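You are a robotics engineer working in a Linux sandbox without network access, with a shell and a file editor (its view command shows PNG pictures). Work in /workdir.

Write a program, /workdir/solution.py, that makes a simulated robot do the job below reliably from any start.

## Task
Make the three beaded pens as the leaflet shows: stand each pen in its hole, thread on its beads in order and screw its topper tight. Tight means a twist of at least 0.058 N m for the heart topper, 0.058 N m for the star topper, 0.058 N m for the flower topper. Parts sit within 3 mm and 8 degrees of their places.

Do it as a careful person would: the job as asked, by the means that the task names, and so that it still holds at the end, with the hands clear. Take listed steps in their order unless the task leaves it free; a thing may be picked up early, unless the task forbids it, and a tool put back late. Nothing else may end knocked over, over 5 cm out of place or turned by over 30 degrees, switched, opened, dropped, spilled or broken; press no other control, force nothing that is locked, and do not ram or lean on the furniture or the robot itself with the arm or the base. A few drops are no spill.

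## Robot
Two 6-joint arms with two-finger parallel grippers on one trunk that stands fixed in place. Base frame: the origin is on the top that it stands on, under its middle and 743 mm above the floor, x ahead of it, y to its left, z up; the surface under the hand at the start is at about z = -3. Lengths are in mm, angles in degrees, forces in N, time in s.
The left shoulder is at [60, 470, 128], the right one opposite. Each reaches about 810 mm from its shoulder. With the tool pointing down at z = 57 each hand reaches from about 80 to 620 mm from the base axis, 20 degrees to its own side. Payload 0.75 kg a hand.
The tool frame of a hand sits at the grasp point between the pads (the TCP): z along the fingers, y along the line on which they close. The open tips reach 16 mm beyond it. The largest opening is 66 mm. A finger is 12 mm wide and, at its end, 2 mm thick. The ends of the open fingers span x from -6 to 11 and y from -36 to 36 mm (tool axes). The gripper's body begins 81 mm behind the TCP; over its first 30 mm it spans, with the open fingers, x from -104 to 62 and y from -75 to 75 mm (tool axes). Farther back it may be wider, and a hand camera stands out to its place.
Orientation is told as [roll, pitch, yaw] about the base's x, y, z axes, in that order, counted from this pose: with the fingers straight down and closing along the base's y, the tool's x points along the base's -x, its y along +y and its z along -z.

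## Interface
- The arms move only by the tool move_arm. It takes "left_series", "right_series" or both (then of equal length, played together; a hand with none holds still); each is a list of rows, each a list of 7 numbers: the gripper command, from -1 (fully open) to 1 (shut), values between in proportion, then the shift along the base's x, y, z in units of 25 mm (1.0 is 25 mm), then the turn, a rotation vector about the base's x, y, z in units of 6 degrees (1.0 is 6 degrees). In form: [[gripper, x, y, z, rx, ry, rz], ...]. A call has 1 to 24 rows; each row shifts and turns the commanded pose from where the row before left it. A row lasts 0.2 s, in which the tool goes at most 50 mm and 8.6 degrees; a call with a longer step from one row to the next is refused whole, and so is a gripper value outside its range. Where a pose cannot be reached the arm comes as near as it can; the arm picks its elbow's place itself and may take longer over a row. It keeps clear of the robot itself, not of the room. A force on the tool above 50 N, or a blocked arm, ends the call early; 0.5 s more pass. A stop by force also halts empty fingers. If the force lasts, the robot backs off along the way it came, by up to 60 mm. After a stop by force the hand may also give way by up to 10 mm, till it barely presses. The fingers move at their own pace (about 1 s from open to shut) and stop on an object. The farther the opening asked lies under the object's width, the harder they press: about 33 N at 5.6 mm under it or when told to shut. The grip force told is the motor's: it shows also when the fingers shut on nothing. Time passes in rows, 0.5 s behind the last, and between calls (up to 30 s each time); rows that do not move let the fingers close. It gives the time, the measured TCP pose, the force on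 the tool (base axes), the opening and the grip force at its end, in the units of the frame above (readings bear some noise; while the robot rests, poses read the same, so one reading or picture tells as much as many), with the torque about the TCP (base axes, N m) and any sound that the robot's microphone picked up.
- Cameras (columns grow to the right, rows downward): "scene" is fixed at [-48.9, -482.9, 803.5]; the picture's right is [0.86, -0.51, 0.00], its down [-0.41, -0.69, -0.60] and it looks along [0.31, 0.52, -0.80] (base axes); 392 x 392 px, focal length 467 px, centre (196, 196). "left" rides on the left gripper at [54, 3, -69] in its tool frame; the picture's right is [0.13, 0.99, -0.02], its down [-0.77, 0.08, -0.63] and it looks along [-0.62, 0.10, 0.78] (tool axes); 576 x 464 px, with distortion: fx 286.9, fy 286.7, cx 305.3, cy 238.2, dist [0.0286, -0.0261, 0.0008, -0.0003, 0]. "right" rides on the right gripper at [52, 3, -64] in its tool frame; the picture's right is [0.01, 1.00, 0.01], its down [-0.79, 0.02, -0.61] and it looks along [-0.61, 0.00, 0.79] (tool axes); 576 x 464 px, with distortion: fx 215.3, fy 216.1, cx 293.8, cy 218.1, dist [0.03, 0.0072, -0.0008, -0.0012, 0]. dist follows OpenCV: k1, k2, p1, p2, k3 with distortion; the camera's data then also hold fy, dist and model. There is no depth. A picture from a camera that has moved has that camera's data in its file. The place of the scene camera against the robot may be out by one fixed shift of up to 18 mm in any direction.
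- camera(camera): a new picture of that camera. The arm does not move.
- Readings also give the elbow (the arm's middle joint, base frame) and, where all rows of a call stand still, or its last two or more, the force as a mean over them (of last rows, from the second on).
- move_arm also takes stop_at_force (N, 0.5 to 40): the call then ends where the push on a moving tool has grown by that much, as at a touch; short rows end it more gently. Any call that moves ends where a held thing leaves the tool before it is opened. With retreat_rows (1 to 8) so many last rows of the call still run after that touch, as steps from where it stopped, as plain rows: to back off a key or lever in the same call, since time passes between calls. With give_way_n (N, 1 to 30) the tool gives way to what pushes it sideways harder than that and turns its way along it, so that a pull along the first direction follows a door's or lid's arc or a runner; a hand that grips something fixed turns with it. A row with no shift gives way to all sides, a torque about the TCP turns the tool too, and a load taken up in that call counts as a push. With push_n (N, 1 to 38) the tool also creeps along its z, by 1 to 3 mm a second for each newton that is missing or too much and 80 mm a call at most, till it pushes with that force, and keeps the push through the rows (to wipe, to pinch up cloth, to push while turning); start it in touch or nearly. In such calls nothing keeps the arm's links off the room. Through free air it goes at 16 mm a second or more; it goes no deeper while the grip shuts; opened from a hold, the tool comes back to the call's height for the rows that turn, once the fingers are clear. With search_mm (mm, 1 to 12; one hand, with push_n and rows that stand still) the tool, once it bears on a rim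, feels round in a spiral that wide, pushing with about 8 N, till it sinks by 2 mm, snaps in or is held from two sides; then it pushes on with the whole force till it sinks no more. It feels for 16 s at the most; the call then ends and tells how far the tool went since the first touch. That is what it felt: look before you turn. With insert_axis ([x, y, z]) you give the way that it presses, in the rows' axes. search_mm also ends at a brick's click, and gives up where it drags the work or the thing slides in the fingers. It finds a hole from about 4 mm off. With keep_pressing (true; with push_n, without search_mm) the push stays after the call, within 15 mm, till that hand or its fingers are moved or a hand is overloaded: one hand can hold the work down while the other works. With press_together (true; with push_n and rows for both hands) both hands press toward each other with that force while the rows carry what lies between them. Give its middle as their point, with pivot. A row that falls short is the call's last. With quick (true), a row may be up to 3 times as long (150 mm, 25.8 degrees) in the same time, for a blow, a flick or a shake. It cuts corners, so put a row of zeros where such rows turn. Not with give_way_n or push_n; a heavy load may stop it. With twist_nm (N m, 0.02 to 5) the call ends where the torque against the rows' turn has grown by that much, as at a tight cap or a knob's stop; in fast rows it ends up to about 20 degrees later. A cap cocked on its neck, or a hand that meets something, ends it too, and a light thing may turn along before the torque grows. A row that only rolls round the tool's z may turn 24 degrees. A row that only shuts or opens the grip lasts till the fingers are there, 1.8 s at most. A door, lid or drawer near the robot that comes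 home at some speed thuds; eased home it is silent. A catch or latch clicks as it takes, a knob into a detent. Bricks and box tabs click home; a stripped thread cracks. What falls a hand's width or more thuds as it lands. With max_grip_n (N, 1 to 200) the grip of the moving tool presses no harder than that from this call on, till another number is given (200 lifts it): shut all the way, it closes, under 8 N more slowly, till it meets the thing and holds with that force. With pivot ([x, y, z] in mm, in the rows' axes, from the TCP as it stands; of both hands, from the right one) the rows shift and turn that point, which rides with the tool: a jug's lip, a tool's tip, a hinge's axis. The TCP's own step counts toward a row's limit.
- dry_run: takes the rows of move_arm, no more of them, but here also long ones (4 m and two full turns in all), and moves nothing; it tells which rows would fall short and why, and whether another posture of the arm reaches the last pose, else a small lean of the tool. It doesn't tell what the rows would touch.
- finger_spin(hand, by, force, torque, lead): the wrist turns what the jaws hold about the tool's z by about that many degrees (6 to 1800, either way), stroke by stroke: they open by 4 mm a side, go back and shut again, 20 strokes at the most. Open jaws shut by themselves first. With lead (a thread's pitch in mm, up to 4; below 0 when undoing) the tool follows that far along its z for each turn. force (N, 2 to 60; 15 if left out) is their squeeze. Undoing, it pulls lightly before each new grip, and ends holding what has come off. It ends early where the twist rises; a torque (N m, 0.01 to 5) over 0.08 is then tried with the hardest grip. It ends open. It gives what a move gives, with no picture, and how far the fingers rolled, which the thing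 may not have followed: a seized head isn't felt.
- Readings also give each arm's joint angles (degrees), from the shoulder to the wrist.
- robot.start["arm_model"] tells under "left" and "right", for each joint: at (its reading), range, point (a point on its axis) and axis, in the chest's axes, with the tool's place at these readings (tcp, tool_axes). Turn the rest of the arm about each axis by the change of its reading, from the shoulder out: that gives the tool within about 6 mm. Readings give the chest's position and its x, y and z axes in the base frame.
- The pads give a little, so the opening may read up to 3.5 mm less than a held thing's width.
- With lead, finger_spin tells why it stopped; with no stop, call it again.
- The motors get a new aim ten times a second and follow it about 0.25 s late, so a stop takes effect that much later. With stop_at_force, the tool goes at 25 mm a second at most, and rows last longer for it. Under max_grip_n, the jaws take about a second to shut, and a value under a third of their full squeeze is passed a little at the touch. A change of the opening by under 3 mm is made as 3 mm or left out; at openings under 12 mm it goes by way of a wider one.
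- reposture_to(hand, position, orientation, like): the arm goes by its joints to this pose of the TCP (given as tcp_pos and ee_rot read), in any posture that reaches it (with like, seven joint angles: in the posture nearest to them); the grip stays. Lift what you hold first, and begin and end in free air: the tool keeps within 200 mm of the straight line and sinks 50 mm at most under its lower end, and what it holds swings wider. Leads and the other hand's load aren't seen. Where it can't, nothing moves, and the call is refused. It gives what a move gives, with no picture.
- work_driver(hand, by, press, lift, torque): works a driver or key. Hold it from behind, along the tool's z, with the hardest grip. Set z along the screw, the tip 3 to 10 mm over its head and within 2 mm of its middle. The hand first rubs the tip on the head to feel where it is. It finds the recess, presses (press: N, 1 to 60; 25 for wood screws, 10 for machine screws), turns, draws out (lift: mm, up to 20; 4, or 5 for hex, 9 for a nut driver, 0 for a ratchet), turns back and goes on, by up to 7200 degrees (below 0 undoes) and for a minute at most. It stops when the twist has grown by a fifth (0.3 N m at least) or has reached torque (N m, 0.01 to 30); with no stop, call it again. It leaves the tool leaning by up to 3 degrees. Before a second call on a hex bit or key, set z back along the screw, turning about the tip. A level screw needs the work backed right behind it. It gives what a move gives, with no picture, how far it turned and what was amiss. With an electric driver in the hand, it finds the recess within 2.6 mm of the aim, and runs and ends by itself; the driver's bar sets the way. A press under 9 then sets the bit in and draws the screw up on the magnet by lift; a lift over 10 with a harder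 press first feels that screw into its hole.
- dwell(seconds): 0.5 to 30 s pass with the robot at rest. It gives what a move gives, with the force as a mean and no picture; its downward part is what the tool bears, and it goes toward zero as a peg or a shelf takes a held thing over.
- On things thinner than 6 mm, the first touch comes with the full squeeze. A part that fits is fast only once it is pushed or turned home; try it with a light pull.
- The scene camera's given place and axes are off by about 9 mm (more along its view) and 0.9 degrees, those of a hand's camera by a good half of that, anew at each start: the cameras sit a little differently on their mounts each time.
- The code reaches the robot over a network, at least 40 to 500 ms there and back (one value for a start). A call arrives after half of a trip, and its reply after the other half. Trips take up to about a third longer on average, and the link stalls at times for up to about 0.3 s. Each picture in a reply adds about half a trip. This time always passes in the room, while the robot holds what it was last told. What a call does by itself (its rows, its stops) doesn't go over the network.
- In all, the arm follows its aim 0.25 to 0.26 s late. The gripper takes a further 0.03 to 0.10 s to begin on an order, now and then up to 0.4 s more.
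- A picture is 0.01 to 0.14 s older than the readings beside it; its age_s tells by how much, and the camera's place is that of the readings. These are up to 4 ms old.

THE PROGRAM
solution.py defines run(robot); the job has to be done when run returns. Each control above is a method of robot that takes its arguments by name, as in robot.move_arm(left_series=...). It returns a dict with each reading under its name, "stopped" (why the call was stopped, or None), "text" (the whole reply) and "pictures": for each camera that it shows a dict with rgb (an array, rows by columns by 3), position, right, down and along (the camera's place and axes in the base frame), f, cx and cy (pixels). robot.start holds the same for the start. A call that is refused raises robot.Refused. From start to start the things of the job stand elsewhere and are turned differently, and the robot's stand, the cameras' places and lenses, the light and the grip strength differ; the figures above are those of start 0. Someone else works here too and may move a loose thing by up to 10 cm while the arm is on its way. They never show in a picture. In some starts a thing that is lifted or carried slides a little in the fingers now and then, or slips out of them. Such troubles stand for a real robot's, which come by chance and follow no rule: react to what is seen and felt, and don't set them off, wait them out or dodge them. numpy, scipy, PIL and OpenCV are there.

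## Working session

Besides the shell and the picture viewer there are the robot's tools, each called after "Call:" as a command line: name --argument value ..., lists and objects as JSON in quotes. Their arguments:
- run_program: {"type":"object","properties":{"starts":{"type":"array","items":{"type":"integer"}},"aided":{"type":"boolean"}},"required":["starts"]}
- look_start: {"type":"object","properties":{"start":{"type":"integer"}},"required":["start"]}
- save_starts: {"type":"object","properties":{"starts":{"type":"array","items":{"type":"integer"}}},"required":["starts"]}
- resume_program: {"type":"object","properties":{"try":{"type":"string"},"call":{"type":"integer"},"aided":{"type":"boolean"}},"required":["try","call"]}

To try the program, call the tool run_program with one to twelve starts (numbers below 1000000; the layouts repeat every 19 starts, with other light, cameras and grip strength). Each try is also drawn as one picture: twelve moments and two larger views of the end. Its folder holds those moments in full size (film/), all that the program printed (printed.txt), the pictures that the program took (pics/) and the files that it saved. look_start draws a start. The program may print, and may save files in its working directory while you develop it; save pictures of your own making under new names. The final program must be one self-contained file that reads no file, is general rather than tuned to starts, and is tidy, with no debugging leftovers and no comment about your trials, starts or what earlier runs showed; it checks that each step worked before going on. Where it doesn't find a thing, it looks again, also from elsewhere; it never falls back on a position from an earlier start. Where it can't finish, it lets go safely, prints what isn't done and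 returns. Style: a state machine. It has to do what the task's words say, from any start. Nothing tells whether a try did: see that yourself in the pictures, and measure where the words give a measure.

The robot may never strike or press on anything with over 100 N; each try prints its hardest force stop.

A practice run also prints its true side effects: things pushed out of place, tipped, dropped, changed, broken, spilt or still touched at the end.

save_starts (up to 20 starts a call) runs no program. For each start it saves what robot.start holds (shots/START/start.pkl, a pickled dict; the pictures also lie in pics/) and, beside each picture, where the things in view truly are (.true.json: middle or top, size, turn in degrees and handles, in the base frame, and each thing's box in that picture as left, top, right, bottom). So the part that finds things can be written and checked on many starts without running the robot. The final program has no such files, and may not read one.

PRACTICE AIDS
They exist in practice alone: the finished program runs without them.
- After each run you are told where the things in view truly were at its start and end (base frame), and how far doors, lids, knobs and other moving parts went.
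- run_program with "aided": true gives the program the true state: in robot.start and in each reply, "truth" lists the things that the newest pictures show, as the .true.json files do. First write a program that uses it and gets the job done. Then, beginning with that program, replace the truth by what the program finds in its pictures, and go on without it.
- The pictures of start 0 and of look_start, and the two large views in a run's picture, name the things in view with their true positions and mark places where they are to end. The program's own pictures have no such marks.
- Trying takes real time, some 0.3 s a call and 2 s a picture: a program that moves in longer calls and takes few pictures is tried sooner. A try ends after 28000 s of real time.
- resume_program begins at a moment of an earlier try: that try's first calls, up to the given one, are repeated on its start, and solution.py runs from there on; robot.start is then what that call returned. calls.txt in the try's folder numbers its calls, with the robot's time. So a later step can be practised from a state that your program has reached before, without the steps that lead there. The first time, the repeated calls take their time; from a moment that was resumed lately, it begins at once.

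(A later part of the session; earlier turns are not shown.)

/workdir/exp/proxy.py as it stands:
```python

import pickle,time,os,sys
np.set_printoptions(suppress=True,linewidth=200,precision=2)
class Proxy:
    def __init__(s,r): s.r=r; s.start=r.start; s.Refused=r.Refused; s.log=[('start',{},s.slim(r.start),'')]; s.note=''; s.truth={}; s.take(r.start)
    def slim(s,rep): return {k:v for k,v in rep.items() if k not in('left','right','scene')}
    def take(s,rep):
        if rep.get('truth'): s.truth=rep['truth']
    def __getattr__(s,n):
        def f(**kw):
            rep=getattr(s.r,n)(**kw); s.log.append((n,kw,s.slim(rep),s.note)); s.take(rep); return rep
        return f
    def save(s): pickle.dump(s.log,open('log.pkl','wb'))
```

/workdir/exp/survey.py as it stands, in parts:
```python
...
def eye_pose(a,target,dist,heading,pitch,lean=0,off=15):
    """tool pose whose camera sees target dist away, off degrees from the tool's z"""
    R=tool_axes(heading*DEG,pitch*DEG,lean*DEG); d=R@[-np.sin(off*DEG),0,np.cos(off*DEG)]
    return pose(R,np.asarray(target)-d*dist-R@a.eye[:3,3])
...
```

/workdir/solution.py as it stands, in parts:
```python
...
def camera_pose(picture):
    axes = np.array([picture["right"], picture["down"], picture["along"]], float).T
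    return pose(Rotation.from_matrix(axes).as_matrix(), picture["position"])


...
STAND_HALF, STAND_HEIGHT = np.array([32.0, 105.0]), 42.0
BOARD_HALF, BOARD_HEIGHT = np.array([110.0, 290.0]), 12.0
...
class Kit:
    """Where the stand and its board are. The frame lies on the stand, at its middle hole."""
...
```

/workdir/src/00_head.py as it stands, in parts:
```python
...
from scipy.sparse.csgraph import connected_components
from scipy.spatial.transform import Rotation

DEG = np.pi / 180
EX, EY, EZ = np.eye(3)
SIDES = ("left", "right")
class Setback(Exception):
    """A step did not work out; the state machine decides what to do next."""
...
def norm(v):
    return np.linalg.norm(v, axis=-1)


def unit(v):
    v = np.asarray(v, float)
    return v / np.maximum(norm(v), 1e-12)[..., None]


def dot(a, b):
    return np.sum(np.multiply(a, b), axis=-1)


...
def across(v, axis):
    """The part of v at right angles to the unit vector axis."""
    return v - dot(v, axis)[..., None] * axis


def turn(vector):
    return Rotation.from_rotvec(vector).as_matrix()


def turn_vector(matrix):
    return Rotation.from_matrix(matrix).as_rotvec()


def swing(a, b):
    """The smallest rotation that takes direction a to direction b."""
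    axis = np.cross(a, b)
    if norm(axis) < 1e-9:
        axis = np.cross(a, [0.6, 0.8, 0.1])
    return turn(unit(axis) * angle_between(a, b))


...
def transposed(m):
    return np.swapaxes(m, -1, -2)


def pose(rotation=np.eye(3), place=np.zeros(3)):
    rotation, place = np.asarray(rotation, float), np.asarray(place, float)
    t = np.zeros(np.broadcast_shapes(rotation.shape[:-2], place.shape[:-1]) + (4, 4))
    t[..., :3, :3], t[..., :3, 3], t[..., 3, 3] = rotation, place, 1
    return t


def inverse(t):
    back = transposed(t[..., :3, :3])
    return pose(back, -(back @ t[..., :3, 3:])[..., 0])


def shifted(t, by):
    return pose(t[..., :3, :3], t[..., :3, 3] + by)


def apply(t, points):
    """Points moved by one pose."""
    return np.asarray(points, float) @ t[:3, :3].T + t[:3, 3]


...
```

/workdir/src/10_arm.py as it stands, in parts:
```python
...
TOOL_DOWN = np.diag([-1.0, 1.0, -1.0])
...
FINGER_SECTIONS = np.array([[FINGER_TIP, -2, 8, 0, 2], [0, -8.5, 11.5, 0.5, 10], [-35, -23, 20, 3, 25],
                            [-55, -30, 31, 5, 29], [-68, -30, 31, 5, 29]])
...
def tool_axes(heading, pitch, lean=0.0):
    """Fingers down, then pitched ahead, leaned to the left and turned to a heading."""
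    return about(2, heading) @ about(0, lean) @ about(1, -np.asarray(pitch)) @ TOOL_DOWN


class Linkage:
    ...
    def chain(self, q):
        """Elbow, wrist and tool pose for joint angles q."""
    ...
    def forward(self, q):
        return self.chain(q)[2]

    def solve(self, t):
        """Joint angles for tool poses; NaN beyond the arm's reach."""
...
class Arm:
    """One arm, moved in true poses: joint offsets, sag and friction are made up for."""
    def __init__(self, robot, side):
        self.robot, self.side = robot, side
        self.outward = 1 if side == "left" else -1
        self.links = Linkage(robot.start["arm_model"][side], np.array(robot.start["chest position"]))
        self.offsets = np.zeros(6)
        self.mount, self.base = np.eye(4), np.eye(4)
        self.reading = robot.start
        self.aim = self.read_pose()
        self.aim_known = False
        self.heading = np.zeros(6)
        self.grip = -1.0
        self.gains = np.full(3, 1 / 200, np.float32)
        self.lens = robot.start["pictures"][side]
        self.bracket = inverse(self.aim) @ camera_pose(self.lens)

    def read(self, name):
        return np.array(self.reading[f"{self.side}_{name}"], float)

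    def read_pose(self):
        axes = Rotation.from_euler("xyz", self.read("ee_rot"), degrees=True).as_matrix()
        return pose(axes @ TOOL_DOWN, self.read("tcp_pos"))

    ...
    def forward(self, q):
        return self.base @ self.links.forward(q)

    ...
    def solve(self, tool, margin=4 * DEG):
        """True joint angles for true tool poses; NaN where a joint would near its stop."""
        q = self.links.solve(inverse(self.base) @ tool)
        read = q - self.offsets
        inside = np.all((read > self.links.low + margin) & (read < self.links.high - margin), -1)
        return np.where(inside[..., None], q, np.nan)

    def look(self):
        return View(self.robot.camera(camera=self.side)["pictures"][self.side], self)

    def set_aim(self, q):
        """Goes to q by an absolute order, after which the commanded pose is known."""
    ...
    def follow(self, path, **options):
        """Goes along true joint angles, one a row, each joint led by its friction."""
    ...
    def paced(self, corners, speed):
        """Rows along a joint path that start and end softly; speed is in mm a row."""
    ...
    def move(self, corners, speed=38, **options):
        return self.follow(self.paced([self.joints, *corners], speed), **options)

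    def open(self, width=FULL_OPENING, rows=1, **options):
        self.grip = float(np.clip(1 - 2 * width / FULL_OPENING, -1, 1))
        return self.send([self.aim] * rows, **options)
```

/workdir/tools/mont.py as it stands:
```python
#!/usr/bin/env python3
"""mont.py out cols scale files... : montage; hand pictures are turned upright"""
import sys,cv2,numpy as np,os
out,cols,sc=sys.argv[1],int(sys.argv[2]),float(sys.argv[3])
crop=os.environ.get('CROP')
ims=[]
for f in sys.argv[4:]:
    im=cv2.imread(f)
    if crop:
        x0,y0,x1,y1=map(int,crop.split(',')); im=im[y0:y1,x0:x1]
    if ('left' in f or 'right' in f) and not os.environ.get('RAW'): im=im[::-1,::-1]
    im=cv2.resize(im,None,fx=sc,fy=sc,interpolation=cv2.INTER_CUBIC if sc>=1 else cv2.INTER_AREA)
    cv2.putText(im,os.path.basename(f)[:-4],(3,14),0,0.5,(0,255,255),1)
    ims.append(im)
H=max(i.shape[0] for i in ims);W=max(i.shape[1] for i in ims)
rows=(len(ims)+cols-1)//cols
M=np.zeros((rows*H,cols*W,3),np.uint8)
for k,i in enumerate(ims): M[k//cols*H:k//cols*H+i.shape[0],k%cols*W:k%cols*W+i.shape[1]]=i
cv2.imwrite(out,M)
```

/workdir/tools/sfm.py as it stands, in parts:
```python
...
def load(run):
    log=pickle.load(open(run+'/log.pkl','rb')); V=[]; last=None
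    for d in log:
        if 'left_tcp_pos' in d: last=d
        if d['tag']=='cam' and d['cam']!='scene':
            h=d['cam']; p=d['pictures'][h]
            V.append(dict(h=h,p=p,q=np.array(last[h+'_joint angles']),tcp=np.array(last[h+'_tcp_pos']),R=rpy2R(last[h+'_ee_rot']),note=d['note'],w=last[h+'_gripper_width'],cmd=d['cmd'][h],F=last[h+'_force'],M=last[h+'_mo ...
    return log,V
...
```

View /workdir/tmp/m.png

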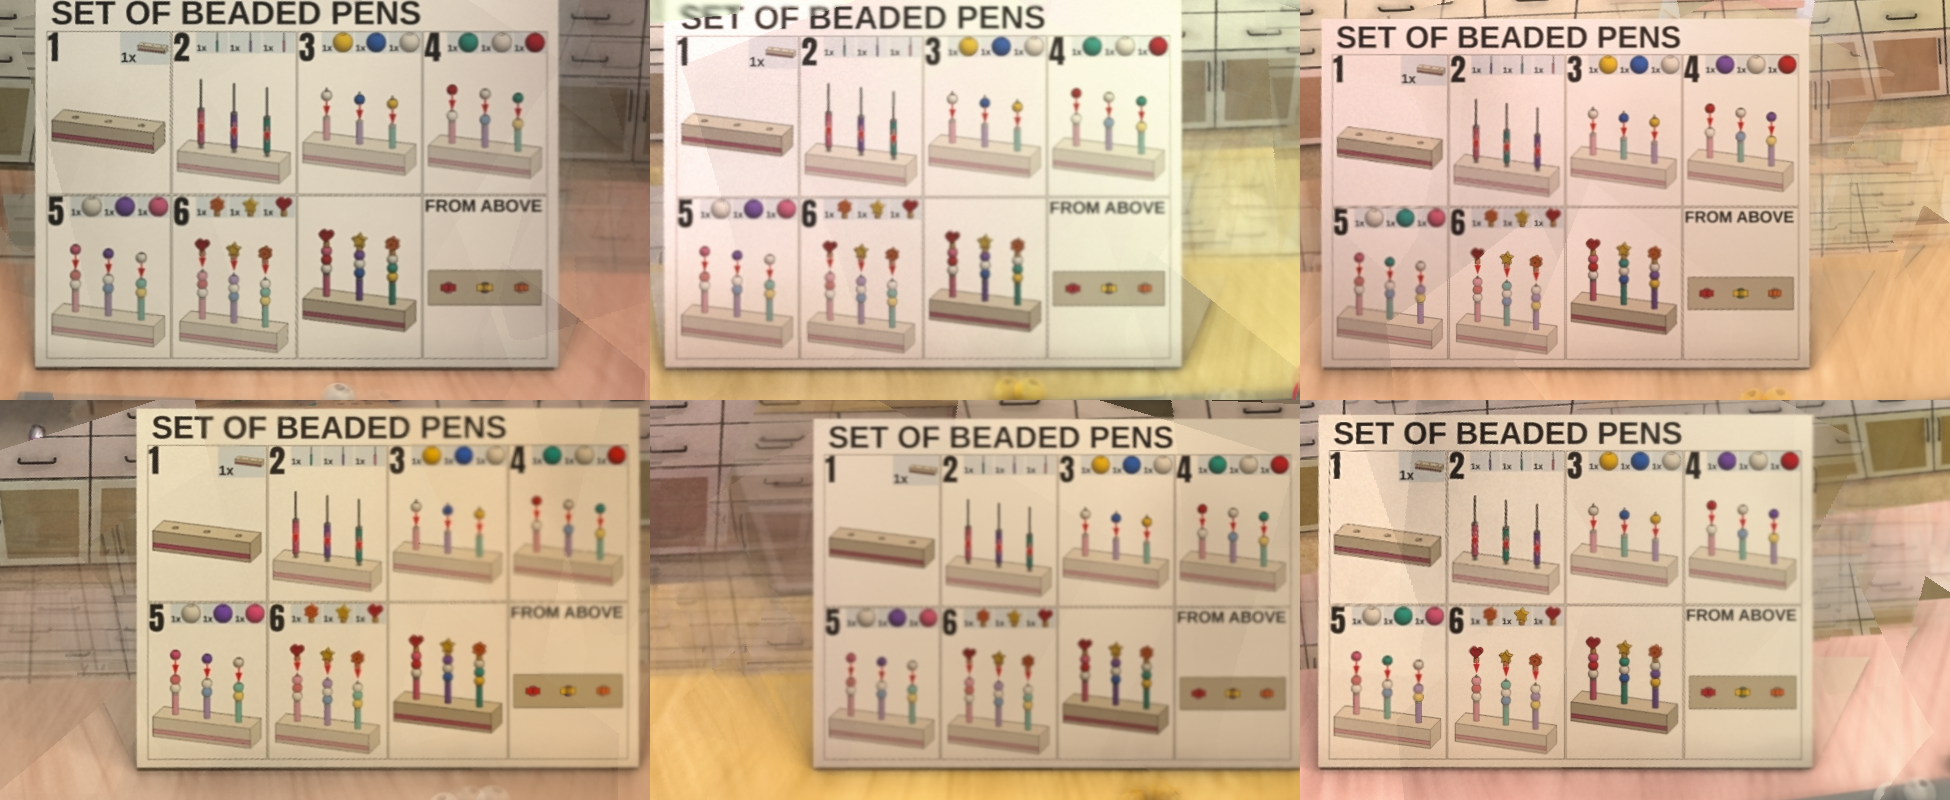

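```bash
cd /workdir && cat > src/50_parts.py <<'E'
# --------------------------------------------------------------------------- the parts

def ball_row(start, end, radius, count):
    return np.c_[np.linspace(start, end, count), np.full(count, radius)]


def moved_balls(frames, balls):
    """Rows of x, y, z and radius, moved by one pose or by each of several."""
    centres = balls[:, :3] @ transposed(frames[..., :3, :3]) + frames[..., None, :3, 3]
    return np.concatenate([centres, np.broadcast_to(balls[:, 3:], centres.shape[:-1] + (1,))], -1)


class Part:
    """A loose part. The z axis of its frame points up once it is fitted."""

    def __init__(self, name, frame, scale):
        self.name, self.frame, self.scale = name, frame, scale

    @property
    def axis(self):
        return self.frame[:3, 2]

    def at(self, height):
        return apply(self.frame, EZ * height * self.scale)

    def balls(self, frame=None):
        return moved_balls(self.frame if frame is None else frame, self.BALLS * self.scale)


class Pen(Part):
    """The frame lies at the writing tip."""

    CONE, SHOULDER, COLLAR, LENGTH, RADIUS, ROD_RADIUS = 10.0, 80.5, 83.5, 142.5, 6.0, 1.5
    BALLS = np.r_[ball_row(3 * EZ, 3 * EZ, 3, 1), ball_row(12 * EZ, 78 * EZ, 6, 12), ball_row(86 * EZ, 141 * EZ, 2, 12)]


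class Bead(Part):
    """The frame lies in the middle."""

    RADIUS, HEIGHT, MOUTH = 9.5, 18.0, 3.4
    BALLS = np.array([[0, 0, 0, RADIUS]])


class Topper(Part):
    """The frame lies in the socket's mouth; its y axis is at right angles to the faces."""

    SOCKET, SOCKET_RADIUS, HALF_THICKNESS = 9.0, 5.5, 6.0
    BALLS = np.r_[ball_row(5 * EZ, 28 * EZ, 6.5, 4), ball_row([-8, 0, 16], [8, 0, 16], 6.5, 2),
                  ball_row([-8, 0, 26], [8, 0, 26], 7, 2)]


E
cat > src/45_leaflet.py <<'E'
# --------------------------------------------------------------------------- the leaflet

class Leaflet:
    """The leaning card. Its frame lies in the middle of its lower edge: x right, y up, z out."""

    def __init__(self, points, kit):
        local = kit.local(points)
        points = points[(np.abs(local[:, 0] - 265) < 135) & (np.abs(local[:, 1]) < 400)
                        & (np.abs(points[:, 2] - kit.table - 155) < 145)]
        if len(points) < 60:
            raise Setback("the leaflet is not to be seen")
        trios = points[np.random.default_rng(0).integers(len(points), size=(300, 3))]
        normals = unit(np.cross(trios[:, 1] - trios[:, 0], trios[:, 2] - trios[:, 0]))
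        flat = (np.abs(dot(points - trios[:, :1], normals[:, None])) < 2) & (norm(normals) > 0.5)[:, None]
        points = points[flat[flat.sum(1).argmax()]]
        middle = points.mean(0)
        out = np.linalg.svd(points - middle, full_matrices=False)[2][2]
        out = -out * np.sign(out[0])
        right = unit(np.cross(EZ, out))
        up = np.cross(out, right)
        foot = middle - up * (middle[2] - kit.table) / up[2]
        sideways = (points - foot) @ right
        self.frame = pose(np.c_[right, up, out], foot + right * (sideways.min() + sideways.max()) / 2)
        self.width = np.ptp(sideways) + 25

    def box(self):
        return self.frame @ pose(place=[0, 0.365 * self.width, -20]), np.array([0.52, 0.38, 0]) * self.width + 20 * EZ


E
cat > src/60_room.py <<'E'
# --------------------------------------------------------------------------- keeping clear of things

def finger_balls():
    balls = []
    for z in (15.2, 13, 10, 6, 1, -5, -12, -21, -32, -45, -60):
        x0, x1, y0, y1 = (np.interp(-z, -FINGER_SECTIONS[:, 0], column) for column in FINGER_SECTIONS[:, 1:].T)
        radius, y = (y1 - y0) / 2, (y0 + y1) / 2
        balls.append(ball_row([x0 + 0.8 * radius, y, z], [x1 - 0.8 * radius, y, z], radius, 3))
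    return np.concatenate(balls)


FINGER_BALLS = finger_balls()
BODY_BALLS = np.r_[ball_row([0, -60, -88], [0, 60, -88], 28, 5), ball_row([-4, -30, -114], [-4, 30, -114], 39, 2),
                   ball_row([50, 0, -82], [46, 0, -112], 19, 2), ball_row([-88, 0, -118], [-55, 0, -125], 36, 2),
                   ball_row([0, 0, -155], [0, 0, -205], 45, 2)]
TRUNK_BALLS = np.r_[ball_row([0, 0, 0], [0, 0, 30], 60, 2), ball_row([0, 0, 90], [0, 0, 690], 42, 13)]


def hand_balls(opening):
    finger = FINGER_BALLS + [0, opening / 2, 0, 0]
    return np.r_[finger, finger * [1, -1, 1, 1], BODY_BALLS]


def arm_balls(arm, q, carried):
    """Balls round the forearm and round what is fixed in the tool frame, for rows of joint angles."""
    elbow, wrist, tool = arm.links.chain(q)
    forearm = apply(arm.base, np.linspace(wrist, elbow, 7, axis=-2)[..., 1:, :])
    forearm = np.concatenate([forearm, np.full(forearm.shape[:-1] + (1,), 48.0)], -1)
    return np.concatenate([moved_balls(arm.base @ tool, carried), forearm], -2)


class Room:
    """What one arm has to keep clear of: the table, boxes and balls."""

    def __init__(self, table, boxes, balls):
        self.table, self.balls = table, np.concatenate(balls)
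        self.boxes = [(inverse(frame), half) for frame, half in boxes]

    def clearance(self, balls):
        """The least gap that each set of balls leaves."""
        sets = balls.reshape((-1,) + balls.shape[-2:])
        gaps = [self.gaps(sets[k:k + 20]).min(-1) for k in range(0, len(sets), 20)]
        return np.concatenate(gaps + [np.zeros(0)]).reshape(balls.shape[:-2])

    def gaps(self, balls):
        centres = balls[..., :3].reshape(-1, 3)
        gaps = centres[:, 2] - self.table
        for back, half in self.boxes:
            beyond = np.abs(apply(back, centres)) - half
            gaps = np.minimum(gaps, norm(np.maximum(beyond, 0)) + np.minimum(beyond.max(-1), 0))
        near = self.balls[np.all((self.balls[:, :3] > centres.min(0) - 70 - self.balls[:, 3:])
                                 & (self.balls[:, :3] < centres.max(0) + 70 + self.balls[:, 3:]), 1)]
        if len(near):
            gaps = np.minimum(gaps, (cdist(centres, near[:, :3]) - near[:, 3]).min(1))
        return gaps.reshape(balls.shape[:-1]) - balls[..., 3]

    def passable(self, arm, corners, carried, margin):
        """Whether a joint path keeps its margin, which near the path's ends may be as small as it is there."""
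        steps = [int(np.abs(b - a) @ [550, 550, 400, 200, 200, 100] / 12) + 2 for a, b in zip(corners, corners[1:])]
        path = np.concatenate([np.linspace(a, b, n) for a, b, n in zip(corners, corners[1:], steps)])
        balls = arm_balls(arm, path, carried)
        gaps = self.clearance(balls)
        along = np.append(0, np.cumsum(norm(np.diff(balls[:, 0, :3], axis=0))))
        allowed = np.minimum(gaps[0] + 0.15 * along, gaps[-1] + 0.15 * (along[-1] - along)) - 3
        return np.all(gaps >= np.minimum(allowed, margin))

    def route(self, arm, goal, carried):
        """The corners of a free joint path from where the arm is to goal."""
        start, rng = arm.joints, np.random.default_rng(0)
        low, high = sorted(arm.forward(np.array([start, goal]))[:, 2, 3])
        ways = [[]] + [[arm.raised(start, z), arm.raised(goal, z)] for z in (low + 40, high + 30, 170, 240, 320)]
        for margin in (14, 7):
            for vias in ways:
                if self.passable(arm, [start, *vias, goal], carried, margin):
                    return [*vias, goal]
        for _ in range(40):
            ends = [arm.raised(q, rng.uniform(low, 330), rng.uniform(0, 120)) for q in (start, goal)]
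            between = np.mean(ends + [arm.rest], 0) + rng.normal(size=6) * 0.2
            if np.isfinite(arm.solve(arm.forward(between))).all():
                vias = [ends[0], between, ends[1]]
                if self.passable(arm, [start, *vias, goal], carried, 8):
                    return [*vias, goal]
        raise Setback(f"the {arm.side} arm finds no free way")


E
python3 - <<'E'
s=open('/workdir/src/00_head.py').read()
s=s.replace("from scipy.spatial.transform","from scipy.spatial.distance import cdist\nfrom scipy.spatial.transform")
open('/workdir/src/00_head.py','w').write(s)
s=open('/workdir/src/10_arm.py').read()
s=s.replace('''    def look(self):''','''    def raised(self, q, height, back=0.0):
        """The posture q drawn back toward the shoulder and lifted to at least a height."""
        tool = self.forward(q)
        inward = unit(across(self.links.shoulder - tool[:3, 3], EZ))
        lift = EZ * max(height - tool[2, 3], 0)
        for tilt in np.arange(0, 61, 5) * DEG:
            found = self.solve(pose(turn(np.cross(EZ, inward) * tilt) @ tool[:3, :3],
                                    tool[:3, 3] + lift + inward * back))
            if np.abs(found - q).max() < 2:
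                return found
        return q

    def look(self):''')
s=s.replace('''        self.bracket = inverse(self.aim) @ camera_pose(self.lens)
''','''        self.bracket = inverse(self.aim) @ camera_pose(self.lens)
        self.rest = self.solve(pose(TOOL_DOWN, [250, 380 * self.outward, 280]))
''')
s=s.replace('''        return self.follow(self.paced([self.joints, *corners], speed), **options)
''','''        """Goes to each of some postures in turn, slowing down at each."""
        corners = [self.joints, *corners]
        legs = [self.paced(leg, speed)[1:] for leg in zip(corners, corners[1:])]
        return self.follow(np.concatenate([corners[:1], *legs]), **options)

    def line(self, start, end):
        """Postures along a straight line between two tool poses."""
        shares = np.linspace(0, 1, 9)[:, None]
        twist = turn_vector(end[:3, :3] @ start[:3, :3].T)
        return self.solve(pose(turn(shares * twist) @ start[:3, :3],
                               start[:3, 3] + shares * (end[:3, 3] - start[:3, 3])), 1 * DEG)

    def slide(self, end, speed=6, **options):
        """Moves the tool in a straight line."""
        path = self.line(self.tool, end)
        if not np.abs(np.diff(path, axis=0)).max() < 1:
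            raise Setback(f"the {self.side} arm cannot reach there")
        return self.follow(self.paced(path, speed), **options)
''')
open('/workdir/src/10_arm.py','w').write(s)
E
cat > exp/lab.py <<'E'
class Lab:
    """experiments with true positions"""
    def __init__(s,robot,saved=None):
        s.robot=robot
        if saved:
            c=pickle.load(open(saved,'rb')); now=robot.start; robot.start=c['start']
            s.arms={h:Arm(robot,h) for h in SIDES}
            for h,a in s.arms.items():
                a.offsets,a.mount,a.base=c[h]; a.reading=now; a.aim=a.read_pose()
            s.kit=Kit.__new__(Kit);s.kit.__dict__.update(c['kit']); P=c['points']
            pickle.dump(c,open('cal.pkl','wb'))
        s.leaflet=Leaflet(P,s.kit); s.parts=[]; s.L,s.R=s.arms['left'],s.arms['right']; s.held={}
    def room(s,arm,skip=()):
        k=s.kit;o=s.R if arm is s.L else s.L
        boxes=[(k.frame@pose(place=-EZ*50),np.r_[STAND_HALF*k.scale,50]),(k.frame@pose(place=-EZ*(50+42*k.scale)),np.r_[BOARD_HALF*k.scale,50]),s.leaflet.box()]
        return Room(k.table,boxes,[TRUNK_BALLS,arm_balls(o,o.joints,hand_balls(o.opening))]+[p.balls() for p in s.parts if p not in skip])
    def go(s,arm,T):
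        q=arm.solve(T) if np.ndim(T)==2 else T
        if np.isnan(q).any(): raise Setback('unreachable')
        h=s.held.get(arm.side);c=hand_balls(arm.opening)
        if h: c=np.r_[c,h[0].balls(h[1])]
        st=arm.move(s.room(arm,[h[0]] if h else []).route(arm,q,c))
        if st: print('stop',st)
    def say(s,arm,tag,T=None):
        print(len(s.robot.log)-1,tag,'tcp',arm.tool[:3,3],'' if T is None else 'err %s'%(arm.tool[:3,3]-T[:3,3]),'F',arm.read('force'),'M',arm.read('moment'),'w',arm.opening,arm.read('grip_force'),arm.reading.get('sound') or '',arm.reading['stopped'] or '')
    def true(s,name,near):
        T=[t for t in s.robot.truth if t['name']==name]
        if not T: print('no',name); return
        t=min(T,key=lambda t:norm(np.array(t['centre'])+s.d-near)); print('   true',name,np.array(t['centre'])+s.d,'yaw',t['yaw'],'tilt',t['tilt'],np.array(t['foot_top_z'])+s.d[2]); return t
E
cat > exp/e7.py <<'E'
def main(robot):
    lab=Lab(robot,'/workdir/tmp/sv_0.pkl');L,R,kit=lab.L,lab.R,lab.kit;s=kit.scale
    lab.d=kit.frame[:3,3]-[331,-37,54.4]
    for a in(L,R): a.set_aim(a.rest)
    ax=kit.frame[:3,0];hd=np.arctan2(ax[1],ax[0])
    pens={n:Pen(n,pose(np.c_[-EZ,np.cross(EZ,ax),ax],np.array(c)+lab.d-ax*71.25*s),s) for n,c in(('pink',[311,182,25]),('purple',[309,126,25]),('teal',[313,238,25]))}
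    lab.parts=list(pens.values())
    print('top',kit.top,'board',kit.board)
    for n,h in(('teal',2),('purple',1),('pink',0)):
        pen=pens[n];A=tool_axes(hd,-32*DEG);gp=np.array([1.5,0,8]);T=pose(A,pen.at(54)-A@gp)
        L.open(30);pre=shifted(T,-A[:,2]*35)
        lab.go(L,pre);L.slide(T);lab.say(L,'at pen',T);L.look()
        L.open(0,2);lab.say(L,'shut');G=inverse(L.tool)@pen.frame;G[1,3]=0;G[:3,:3]=swing(G[:3,2],across(G[:3,2],EY))@G[:3,:3];lab.held['left']=(pen,G)
        L.slide(shifted(L.tool,40*EZ));L.look();lab.true(n+' pen',0);print('   mine',apply(L.tool@G,EZ*71.25*s))
        hole=kit.hole(h);B=tool_axes(-50*DEG,58*DEG);B=swing(B@G[:3,2],EZ)@B
        def at(z): return pose(B,hole+z*EZ-B@G[:3,3])
        lab.go(R,eye_pose(R,hole+25*EZ,170,60,45,0,30))
        lab.go(L,at(25));L.slide(at(4));lab.say(L,'hover',at(4));L.look();R.look();lab.true(n+' pen',0);print('   mine',apply(L.tool@G,EZ*71.25*s))
        for z in(-10,-18,-24,-30,-36,-42):
            L.slide(at(z),3);lab.say(L,'in %d'%z,at(z))
            if L.tool[2,3]-at(z)[2,3]>8: break
        R.look();lab.true(n+' pen',0)
        L.slide(L.tool);L.open(30,2);lab.held={};pen.frame=pose(place=hole-30*EZ)
        L.slide(shifted(L.tool,-B[:,2]*40));L.look();lab.true(n+' pen',0)
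        lab.go(R,R.rest)
E
cat src/*.py exp/proxy.py exp/survey.py exp/lab.py exp/e7.py > solution.py; tail -3 runs/010_start0/calls.txt
```

```text
63 115.5 s camera
64 119.7 s move_arm
65 120.8 s camera
```

Call:
run_program --starts '[0]' --aided true

```text
start 0: the program crashed; ended at 70 s after 35 calls; force stops 0; side effects: pen purple is still touched; picture: runs/014_start0/film.png
truly, at the start (base frame, mm): pink pen middle [311.0, 182.0, 25.0], turned -92.0 degrees; white bead middle [230.0, -261.0, 20.0], turned -2.0 degrees; red bead middle [354.0, -315.0, 20.0], turned 25.0 degrees; pink bead middle [169.0, -64.0, 7.0], turned -93.0 degrees; purple pen middle [309.0, 126.0, 25.0], turned -92.0 degrees; blue bead middle [153.0, -289.0, 7.0], turned -149.0 degrees; white bead middle [441.0, 24.0, 20.0], turned 5.0 degrees; purple bead middle [198.0, -118.0, 7.0], turned 102.0 degrees; teal pen middle [313.0, 238.0, 25.0], turned -92.0 degrees; yellow bead middle [401.0, -120.0, 20.0], turned 160.0 degrees; teal bead middle [275.0, -204.0, 20.0], turned -23.0 degrees; white bead middle [272.0, -64.0, 20.0], turned -142.0 degrees; heart topper middle [165.0, -197.0, 4.0], turned 141.0 degrees; star topper middle [161.0, 51.0, 4.0], turned -112.0 degrees; flower topper middle [144.0, -48.0, 4.0], turned 99.0 degrees; pen stand middle [331.0, -37.0, 32.0], turned -92.0 degrees
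truly, at the end (base frame, mm): pink pen middle [311.0, 182.0, 25.0], turned -92.0 degrees; white bead middle [230.0, -261.0, 20.0], turned -2.0 degrees; red bead middle [354.0, -315.0, 20.0], turned 25.0 degrees; pink bead middle [169.0, -64.0, 7.0], turned -93.0 degrees; purple pen middle [308.0, 123.0, 64.0], turned -92.0 degrees; blue bead middle [153.0, -289.0, 7.0], turned -149.0 degrees; white bead middle [441.0, 24.0, 20.0], turned 5.0 degrees; purple bead middle [198.0, -118.0, 7.0], turned 102.0 degrees; teal pen middle [329.0, -111.0, 92.0], turned -148.0 degrees; yellow bead middle [401.0, -120.0, 20.0], turned 160.0 degrees; teal bead middle [275.0, -204.0, 20.0], turned -23.0 degrees; white bead middle [272.0, -64.0, 20.0], turned -142.0 degrees; heart topper middle [165.0, -197.0, 4.0], turned 141.0 degrees; star topper middle [161.0, 51.0, 4.0], turned -112.0 degrees; flower topper middle [144.0, -48.0, 4.0], turned 99.0 degrees; pen stand middle [332.0, -38.0, 32.0], turned -92.0 degrees
top 55.53592442226625 board 10.92859220118114
5 at pen tcp [305.34 238.42  32.13] err [0.77 0.09 0.01] F [ 4.  -1.   5.8] M [ 0.21  0.19 -0.1 ] w 29.9 0.0  
7 shut tcp [304.64 237.93  31.92]  F [0.1 0.8 5. ] M [-0.02 -0.05 -0.03] w 11.2 32.8  
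   true teal pen [318.37 236.86  66.14] yaw -92.0 tilt 90 [58.14 73.14]
   mine [318.17 237.18  66.1 ]
13 hover tcp [ 329.06 -105.28  122.5 ] err [ 0.1 -0.4  0. ] F [ 1.4 -3.7  5.2] M [-0.14  0.1  -0.1 ] w 11.2 33.0  
   true teal pen [ 333.37 -110.14  135.14] yaw -148.0 tilt 0 [ 59.14 210.14]
   mine [ 332.72 -109.72  135.23]
16 in -10 tcp [ 329.16 -105.26  108.11] err [ 0.2  -0.38 -0.39] F [ 1.6 -3.2  4.8] M [ 0.13 -0.03  0.32] w 11.2 32.4  
17 in -18 tcp [ 329.27 -104.98  100.6 ] err [ 0.31 -0.11  0.11] F [ 0.7 -1.7  3.8] M [0.08 0.   0.25] w 11.2 33.0  
18 in -24 tcp [ 329.43 -104.96   95.22] err [ 0.47 -0.08  0.73] F [ 0.1 -3.4  5.5] M [ 0.11 -0.03  0.29] w 11.2 32.8  
19 in -30 tcp [ 329.36 -104.88   89.67] err [0.41 0.   1.18] F [ 0.9 -3.8  5.5] M [ 0.05 -0.08  0.32] w 11.2 32.8  
20 in -36 tcp [ 329.22 -105.14   82.46] err [ 0.27 -0.26 -0.03] F [ 0.5 -3.7  5.1] M [0.06 0.01 0.27] w 11.2 32.7  
21 in -42 tcp [ 329.   -105.73   80.57] err [ 0.04 -0.86  4.08] F [ 0.4 -1.3  7.1] M [ 0.18 -0.05  0.31] w 11.2 33.3  
   true teal pen [ 333.37 -111.14   93.14] yaw -148.0 tilt 0 [ 17.14 168.14]
   true teal pen [ 333.37 -111.14   93.14] yaw -148.0 tilt 0 [ 17.14 168.14]
31 at pen tcp [300.78 125.34  31.7 ] err [ 0.21 -0.99 -0.43] F [ 7.3 -7.2  1.2] M [ 0.27  0.17 -0.18] w 30.2 0.1  
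33 shut tcp [300.37 125.46  31.89]  F [-0.7  2.   0.5] M [-0.07 -0.32  0.07] w 11.2 33.4  
   true purple pen [312.37 122.86  65.14] yaw -92.0 tilt 90 [58.14 72.14]
   mine [312.76 123.75  65.39]
Traceback (most recent call last):
  File "solution.py", line 975, in run
    try: main(robot)
         ~~~~^^^^^^^
  File "solution.py", line 1036, in main
    lab.go(R,eye_pose(R,hole+25*EZ,170,60,45,0,30))
    ~~~~~~^^^^^^^^^^^^^^^^^^^^^^^^^^^^^^^^^^^^^^^^^
  File "solution.py", line 1009, in go
    if np.isnan(q).any(): raise Setback('unreachable')
                          ^^^^^^^^^^^^^^^^^^^^^^^^^^^^
<run_path>.Setback: unreachable
```

```bash
cd /workdir && python3 tools/mont.py tmp/m.png 3 1 $(ls runs/014_start0/pics/*.png | grep -v 000_ | head -6)
```

```text
(no output)
```

View /workdir/tmp/m.png

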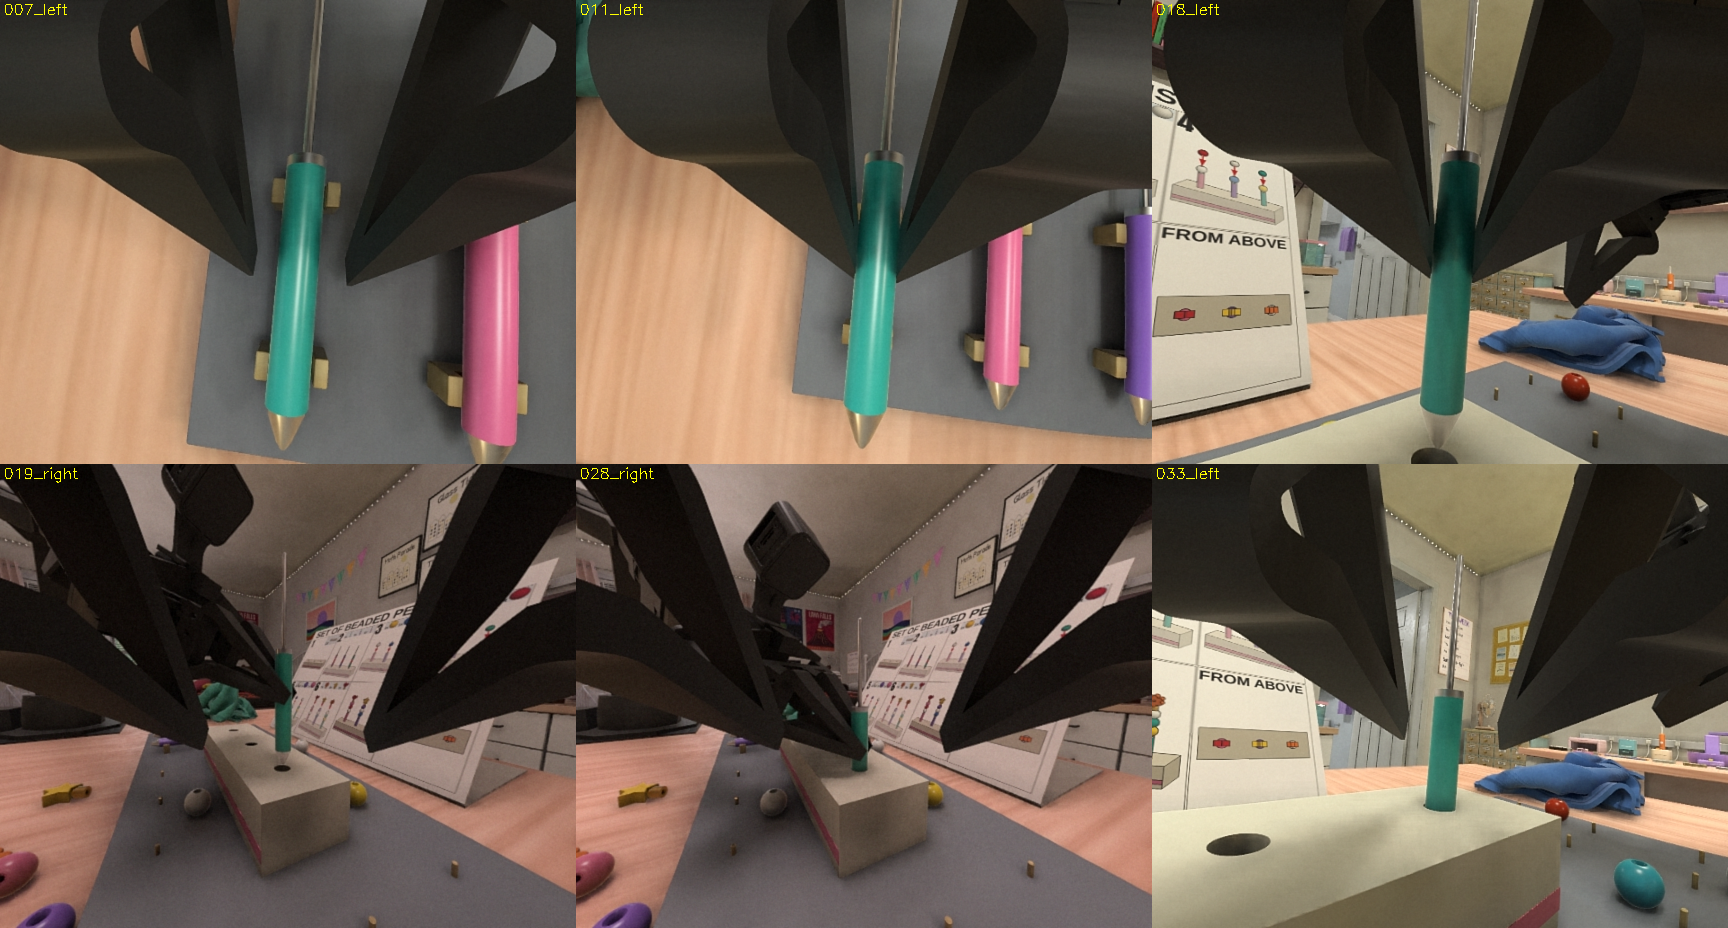

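```bash
cd /workdir && sed -n 22,30p runs/014_start0/calls.txt | tr '\n' ';'; cat >> exp/lab.py <<'E'
    def watch(s,arm,target,dists=(150,180,210,250),hds=(60,50,70,40),pts=(45,35,55)):
        room=s.room(arm)
        for d in dists:
            for hd in hds:
                for pt in pts:
                    q=arm.solve(eye_pose(arm,target,d,-arm.outward*hd,pt,0,28))
                    if np.isfinite(q).all() and room.clearance(arm_balls(arm,q,hand_balls(66)))>12: s.go(arm,q); return
        print('no vantage')
E
cat > exp/e8.py <<'E'
def main(robot):
    lab=Lab(robot,'/workdir/tmp/sv_0.pkl');L,R,kit=lab.L,lab.R,lab.kit;s=kit.scale
    lab.d=kit.frame[:3,3]-[331,-37,54.4]
    for a in(L,R): a.set_aim(a.raised(a.joints,200))
    lab.go(L,L.rest)
    pen=Pen('teal',pose(place=kit.hole(2)-36*s*EZ+[.5,-1,0]),s);lab.parts=[pen];tip=pen.at(142.5);print('tip',tip)
    for n,c,pt,F in(('teal',[275,-204,20],0,200),('white',[230,-261,20],35,10),('red',[354,-315,20],-20,200)):
        b=Bead(n,pose(place=np.array(c)+lab.d),s);b.frame[2,3]=kit.board+9*s
        A=tool_axes(0*DEG,pt*DEG);gp=np.array([1.5,0,10.5]);T=pose(A,b.at(0)-A@gp)
        R.open(34,max_grip_n=F);lab.go(R,shifted(T,30*EZ));R.slide(T);R.look()
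        R.open(0,2);lab.say(R,'shut',T);G=inverse(R.tool)@b.frame;G[1,3]=0;lab.held['right']=(b,G)
        R.slide(shifted(R.tool,40*EZ))
        def at(z): return pose(A,tip+(z+9*s)*EZ-A@G[:3,3])
        lab.go(R,at(25));lab.watch(L,tip);R.slide(at(3));lab.say(R,'hover',at(3));L.look();R.look();lab.true(n+' bead',tip);print('   mine',(R.tool@G)[:3,3])
        for z in(-5,-12,-22):
            R.slide(at(z),3);lab.say(R,'in %d'%z,at(z))
            if R.tool[2,3]-at(z)[2,3]>6: break
        R.open(34,2);lab.held={};L.look();lab.true(n+' bead',tip);lab.true('teal pen',tip)
        R.slide(at(25));lab.go(L,L.rest)
    ax=np.array([np.cos(51*DEG),np.sin(51*DEG),0]);t=Topper('heart',pose(np.c_[np.cross(EZ,ax),EZ,ax],np.array([165,-197,4])+lab.d-ax*16.5*s),s);t.frame[2,3]=kit.table+6*s
    A=tool_axes(231*DEG,42*DEG);gp=np.array([1.5,0,12]);T=pose(A,t.at(25)+1.5*EZ-A@gp)
    R.open(46);lab.go(R,shifted(T,30*EZ));R.slide(T);R.look()
    R.open(0,2);lab.say(R,'shut',T);G=inverse(R.tool)@t.frame;G[1,3]=0;lab.held['right']=(t,G);R.slide(shifted(R.tool,60*EZ));R.look()
    B=tool_axes(231*DEG,-48*DEG);B=swing(B@G[:3,2],EZ)@B;spot=np.array([260,-230,kit.board])
    def at(z): return pose(B,spot+z*EZ-B@G[:3,3])
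    lab.go(R,at(25));R.slide(at(3));R.look();lab.true('heart topper',0);R.slide(at(-0.5),2);lab.say(R,'down',at(0));R.open(46,2);lab.held={};R.slide(at(50));R.look();lab.true('heart topper',0)
E
cat src/*.py exp/proxy.py exp/survey.py exp/lab.py exp/e8.py > solution.py
```

```text
22 43.7 s camera;23 44.6 s move_arm;24 45.9 s move_arm;25 48.5 s move_arm;26 48.6 s camera;27 53.1 s move_arm;28 54.0 s move_arm;29 58.6 s move_arm;30 63.3 s move_arm;
```

Call:
resume_program --try "014_start0" --call 27 --aided true

```text
start 0: the program crashed; ended at 202 s after 68 calls; force stops 0; side effects: none; picture: runs/015_start0/film.png
truly, at the start (base frame, mm): pink pen middle [311.0, 182.0, 25.0], turned -92.0 degrees; white bead middle [230.0, -261.0, 20.0], turned -2.0 degrees; red bead middle [354.0, -315.0, 20.0], turned 25.0 degrees; pink bead middle [169.0, -64.0, 7.0], turned -93.0 degrees; purple pen middle [309.0, 126.0, 25.0], turned -92.0 degrees; blue bead middle [153.0, -289.0, 7.0], turned -149.0 degrees; white bead middle [441.0, 24.0, 20.0], turned 5.0 degrees; purple bead middle [198.0, -118.0, 7.0], turned 102.0 degrees; teal pen middle [313.0, 238.0, 25.0], turned -92.0 degrees; yellow bead middle [401.0, -120.0, 20.0], turned 160.0 degrees; teal bead middle [275.0, -204.0, 20.0], turned -23.0 degrees; white bead middle [272.0, -64.0, 20.0], turned -142.0 degrees; heart topper middle [165.0, -197.0, 4.0], turned 141.0 degrees; star topper middle [161.0, 51.0, 4.0], turned -112.0 degrees; flower topper middle [144.0, -48.0, 4.0], turned 99.0 degrees; pen stand middle [331.0, -37.0, 32.0], turned -92.0 degrees
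truly, at the end (base frame, mm): pink pen middle [311.0, 182.0, 25.0], turned -92.0 degrees; white bead middle [326.0, -112.0, 132.0], turned -5.0 degrees; red bead middle [426.0, 13.0, 20.0], turned -144.0 degrees; pink bead middle [169.0, -64.0, 7.0], turned -93.0 degrees; purple pen middle [309.0, 126.0, 25.0], turned -92.0 degrees; blue bead middle [153.0, -289.0, 7.0], turned -149.0 degrees; white bead middle [443.0, 26.0, 20.0], turned -6.0 degrees; teal pen middle [327.0, -111.0, 92.0], turned -148.0 degrees; yellow bead middle [401.0, -120.0, 20.0], turned 160.0 degrees; teal bead middle [327.0, -111.0, 113.0], turned -22.0 degrees; heart topper middle [124.0, -236.0, 4.0], turned 137.0 degrees; star topper middle [161.0, 51.0, 4.0], turned -112.0 degrees; flower topper middle [144.0, -48.0, 4.0], turned 99.0 degrees; pen stand middle [332.0, -38.0, 32.0], turned -92.0 degrees; pen kit board middle [331.0, -37.0, 10.0], turned -92.0 degrees; teal t-shirt middle [429.0, 469.0, 33.0], its own corners (two of the hem, then the upper outer ends) [[349.0, 477.0, -1.0], [425.0, 492.0, -1.0], [442.0, 371.0, -2.0], [371.0, 545.0, 0.0]], the middle of its top edge [519.0, 413.0, -1.0], 17% lying open
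.14   93.14] yaw -148.0 tilt 1 [ 17.14 168.14]
28 shut tcp [ 229.49 -261.18   30.03] err [-0.08 -0.04  0.08] F [2.3 2.8 4.1] M [-0.06 -0.06  0.01] w 19.4 8.5  
32 hover tcp [ 328.23 -111.44  189.49] err [-0.07 -1.13 -1.26] F [-0.8  1.5  6.3] M [-0.28  0.22 -0.22] w 19.4 9.5  
   true white bead [ 333.37 -111.14  180.14] yaw -1.0 tilt 0 [170.14 189.14]
   mine [ 333.09 -111.47  179.94]
35 in -5 tcp [ 328.39 -110.98  182.85] err [ 0.09 -0.67  0.1 ] F [1.1 1.4 6.9] M [-0.31  0.18 -0.17] w 19.4 9.0  
36 in -12 tcp [ 327.75 -110.91  175.61] err [-0.55 -0.6  -0.15] F [1.7 1.5 6.4] M [-0.3   0.19 -0.22] w 19.4 8.7  
37 in -22 tcp [ 328.08 -110.52  165.64] err [-0.22 -0.21 -0.11] F [0.4 2.1 6.3] M [-0.3   0.18 -0.23] w 19.4 9.8  
   true white bead [ 331.37 -112.14  133.14] yaw -6.0 tilt 2 [123.14 143.14]
   true teal pen [ 332.37 -111.14   93.14] yaw -148.0 tilt 2 [ 17.14 168.14]
47 shut tcp [ 363.36 -315.15   30.78] err [-0.01 -0.01  0.94] F [3.2 2.1 6.4] M [-0.25  0.3   0.08] w 20.2 32.7  
51 hover tcp [ 337.8  -110.41  191.21] err [-0.39 -0.1  -0.28] F [18.8 19.3  7.3] M [-0.21  0.31  0.11] w 20.2 33.1  
   true red bead [ 333.37 -110.14  181.14] yaw 25.0 tilt 0 [171.14 191.14]
   mine [ 332.78 -110.45  180.93]
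54 in -5 tcp [ 337.54 -110.47  187.63] err [-0.65 -0.16  4.13] F [18.1 17.8  8.7] M [-0.25  0.34  0.07] w 20.2 33.2  
55 in -12 tcp [ 336.76 -108.89  187.13] err [-1.43  1.42 10.64] F [12.  13.2 24.4] M [-0.47  0.29  0.06] w 20.2 33.6  
   true red bead [430.37  12.86  21.14] yaw -144.0 tilt 114 [ 8.14 34.14]
   true teal pen [ 331.37 -111.14   93.14] yaw -148.0 tilt 2 [ 17.14 168.14]
66 shut tcp [ 177.78 -184.85   16.16] err [-1.62 -0.1   0.18] F [-0.8 -1.4  6.8] M [-0.06  0.14 -0.05] w 0.0 20.6  
Traceback (most recent call last):
  File "solution.py", line 975, in run
    try: main(robot)
         ~~~~^^^^^^^
  File "solution.py", line 1053, in main
    lab.go(R,at(25));R.slide(at(3));R.look();lab.true('heart topper',0);R.slide(at(-0.5),2);lab.say(R,'down',at(0));R.open(46,2);lab.held={};R.slide(at(50));R.look();lab.true('heart topper',0)
    ~~~~~~^^^^^^^^^^
  File "solution.py", line 1009, in go
    if np.isnan(q).any(): raise Setback('unreachable')
                          ^^^^^^^^^^^^^^^^^^^^^^^^^^^^
<run_path>.Setback: unreachable
```

```bash
cd /workdir && head -12 runs/015_start0/printed.txt; python3 tools/mont.py tmp/m.png 4 .8 $(ls runs/015_start0/pics/*.png | grep -v 000_ | tail -14 | sed '5d;9d')
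```

```text
tip [ 333.18 -110.31  168.65]
8 shut tcp [ 280.65 -204.52   30.64] err [-0.22 -0.38 -0.34] F [ 0.5 -1.7  5. ] M [ 0.18 -0.21  0.01] w 20.2 33.5  
13 hover tcp [ 334.18 -110.22  191.45] err [-0.3   0.09  0.1 ] F [14.2 16.7  5.6] M [-0.25  0.34  0.02] w 20.2 33.1  
   true teal bead [ 333.37 -110.14  182.14] yaw -23.0 tilt 1 [172.14 191.14]
   mine [ 332.86 -110.23  181.3 ]
16 in -5 tcp [ 334.   -110.34  183.55] err [-0.48 -0.03  0.19] F [12.7 16.9  4.7] M [-0.24  0.32 -0.02] w 20.2 32.7  
17 in -12 tcp [ 334.41 -111.06  175.65] err [-0.07 -0.75 -0.7 ] F [ 6.5 10.4  3.3] M [-0.36  0.17  0.01] w 20.2 33.1  
18 in -22 tcp [ 334.44 -110.98  166.06] err [-0.04 -0.67 -0.3 ] F [3.1 3.  5.8] M [-0.37  0.25  0.  ] w 20.2 33.7  
   true teal bead [ 333.37 -112.14  114.14] yaw -23.0 tilt 1 [104.14 124.14]
   true teal pen [ 333.37 -112.14   93.14] yaw -148.0 tilt 1 [ 17.14 168.14]
28 shut tcp [ 229.49 -261.18   30.03] err [-0.08 -0.04  0.08] F [2.3 2.8 4.1] M [-0.06 -0.06  0.01] w 19.4 8.5  
32 hover tcp [ 328.23 -111.44  189.49] err [-0.07 -1.13 -1.26] F [-0.8  1.5  6.3] M [-0.28  0.22 -0.22] w 19.4 9.5  
```

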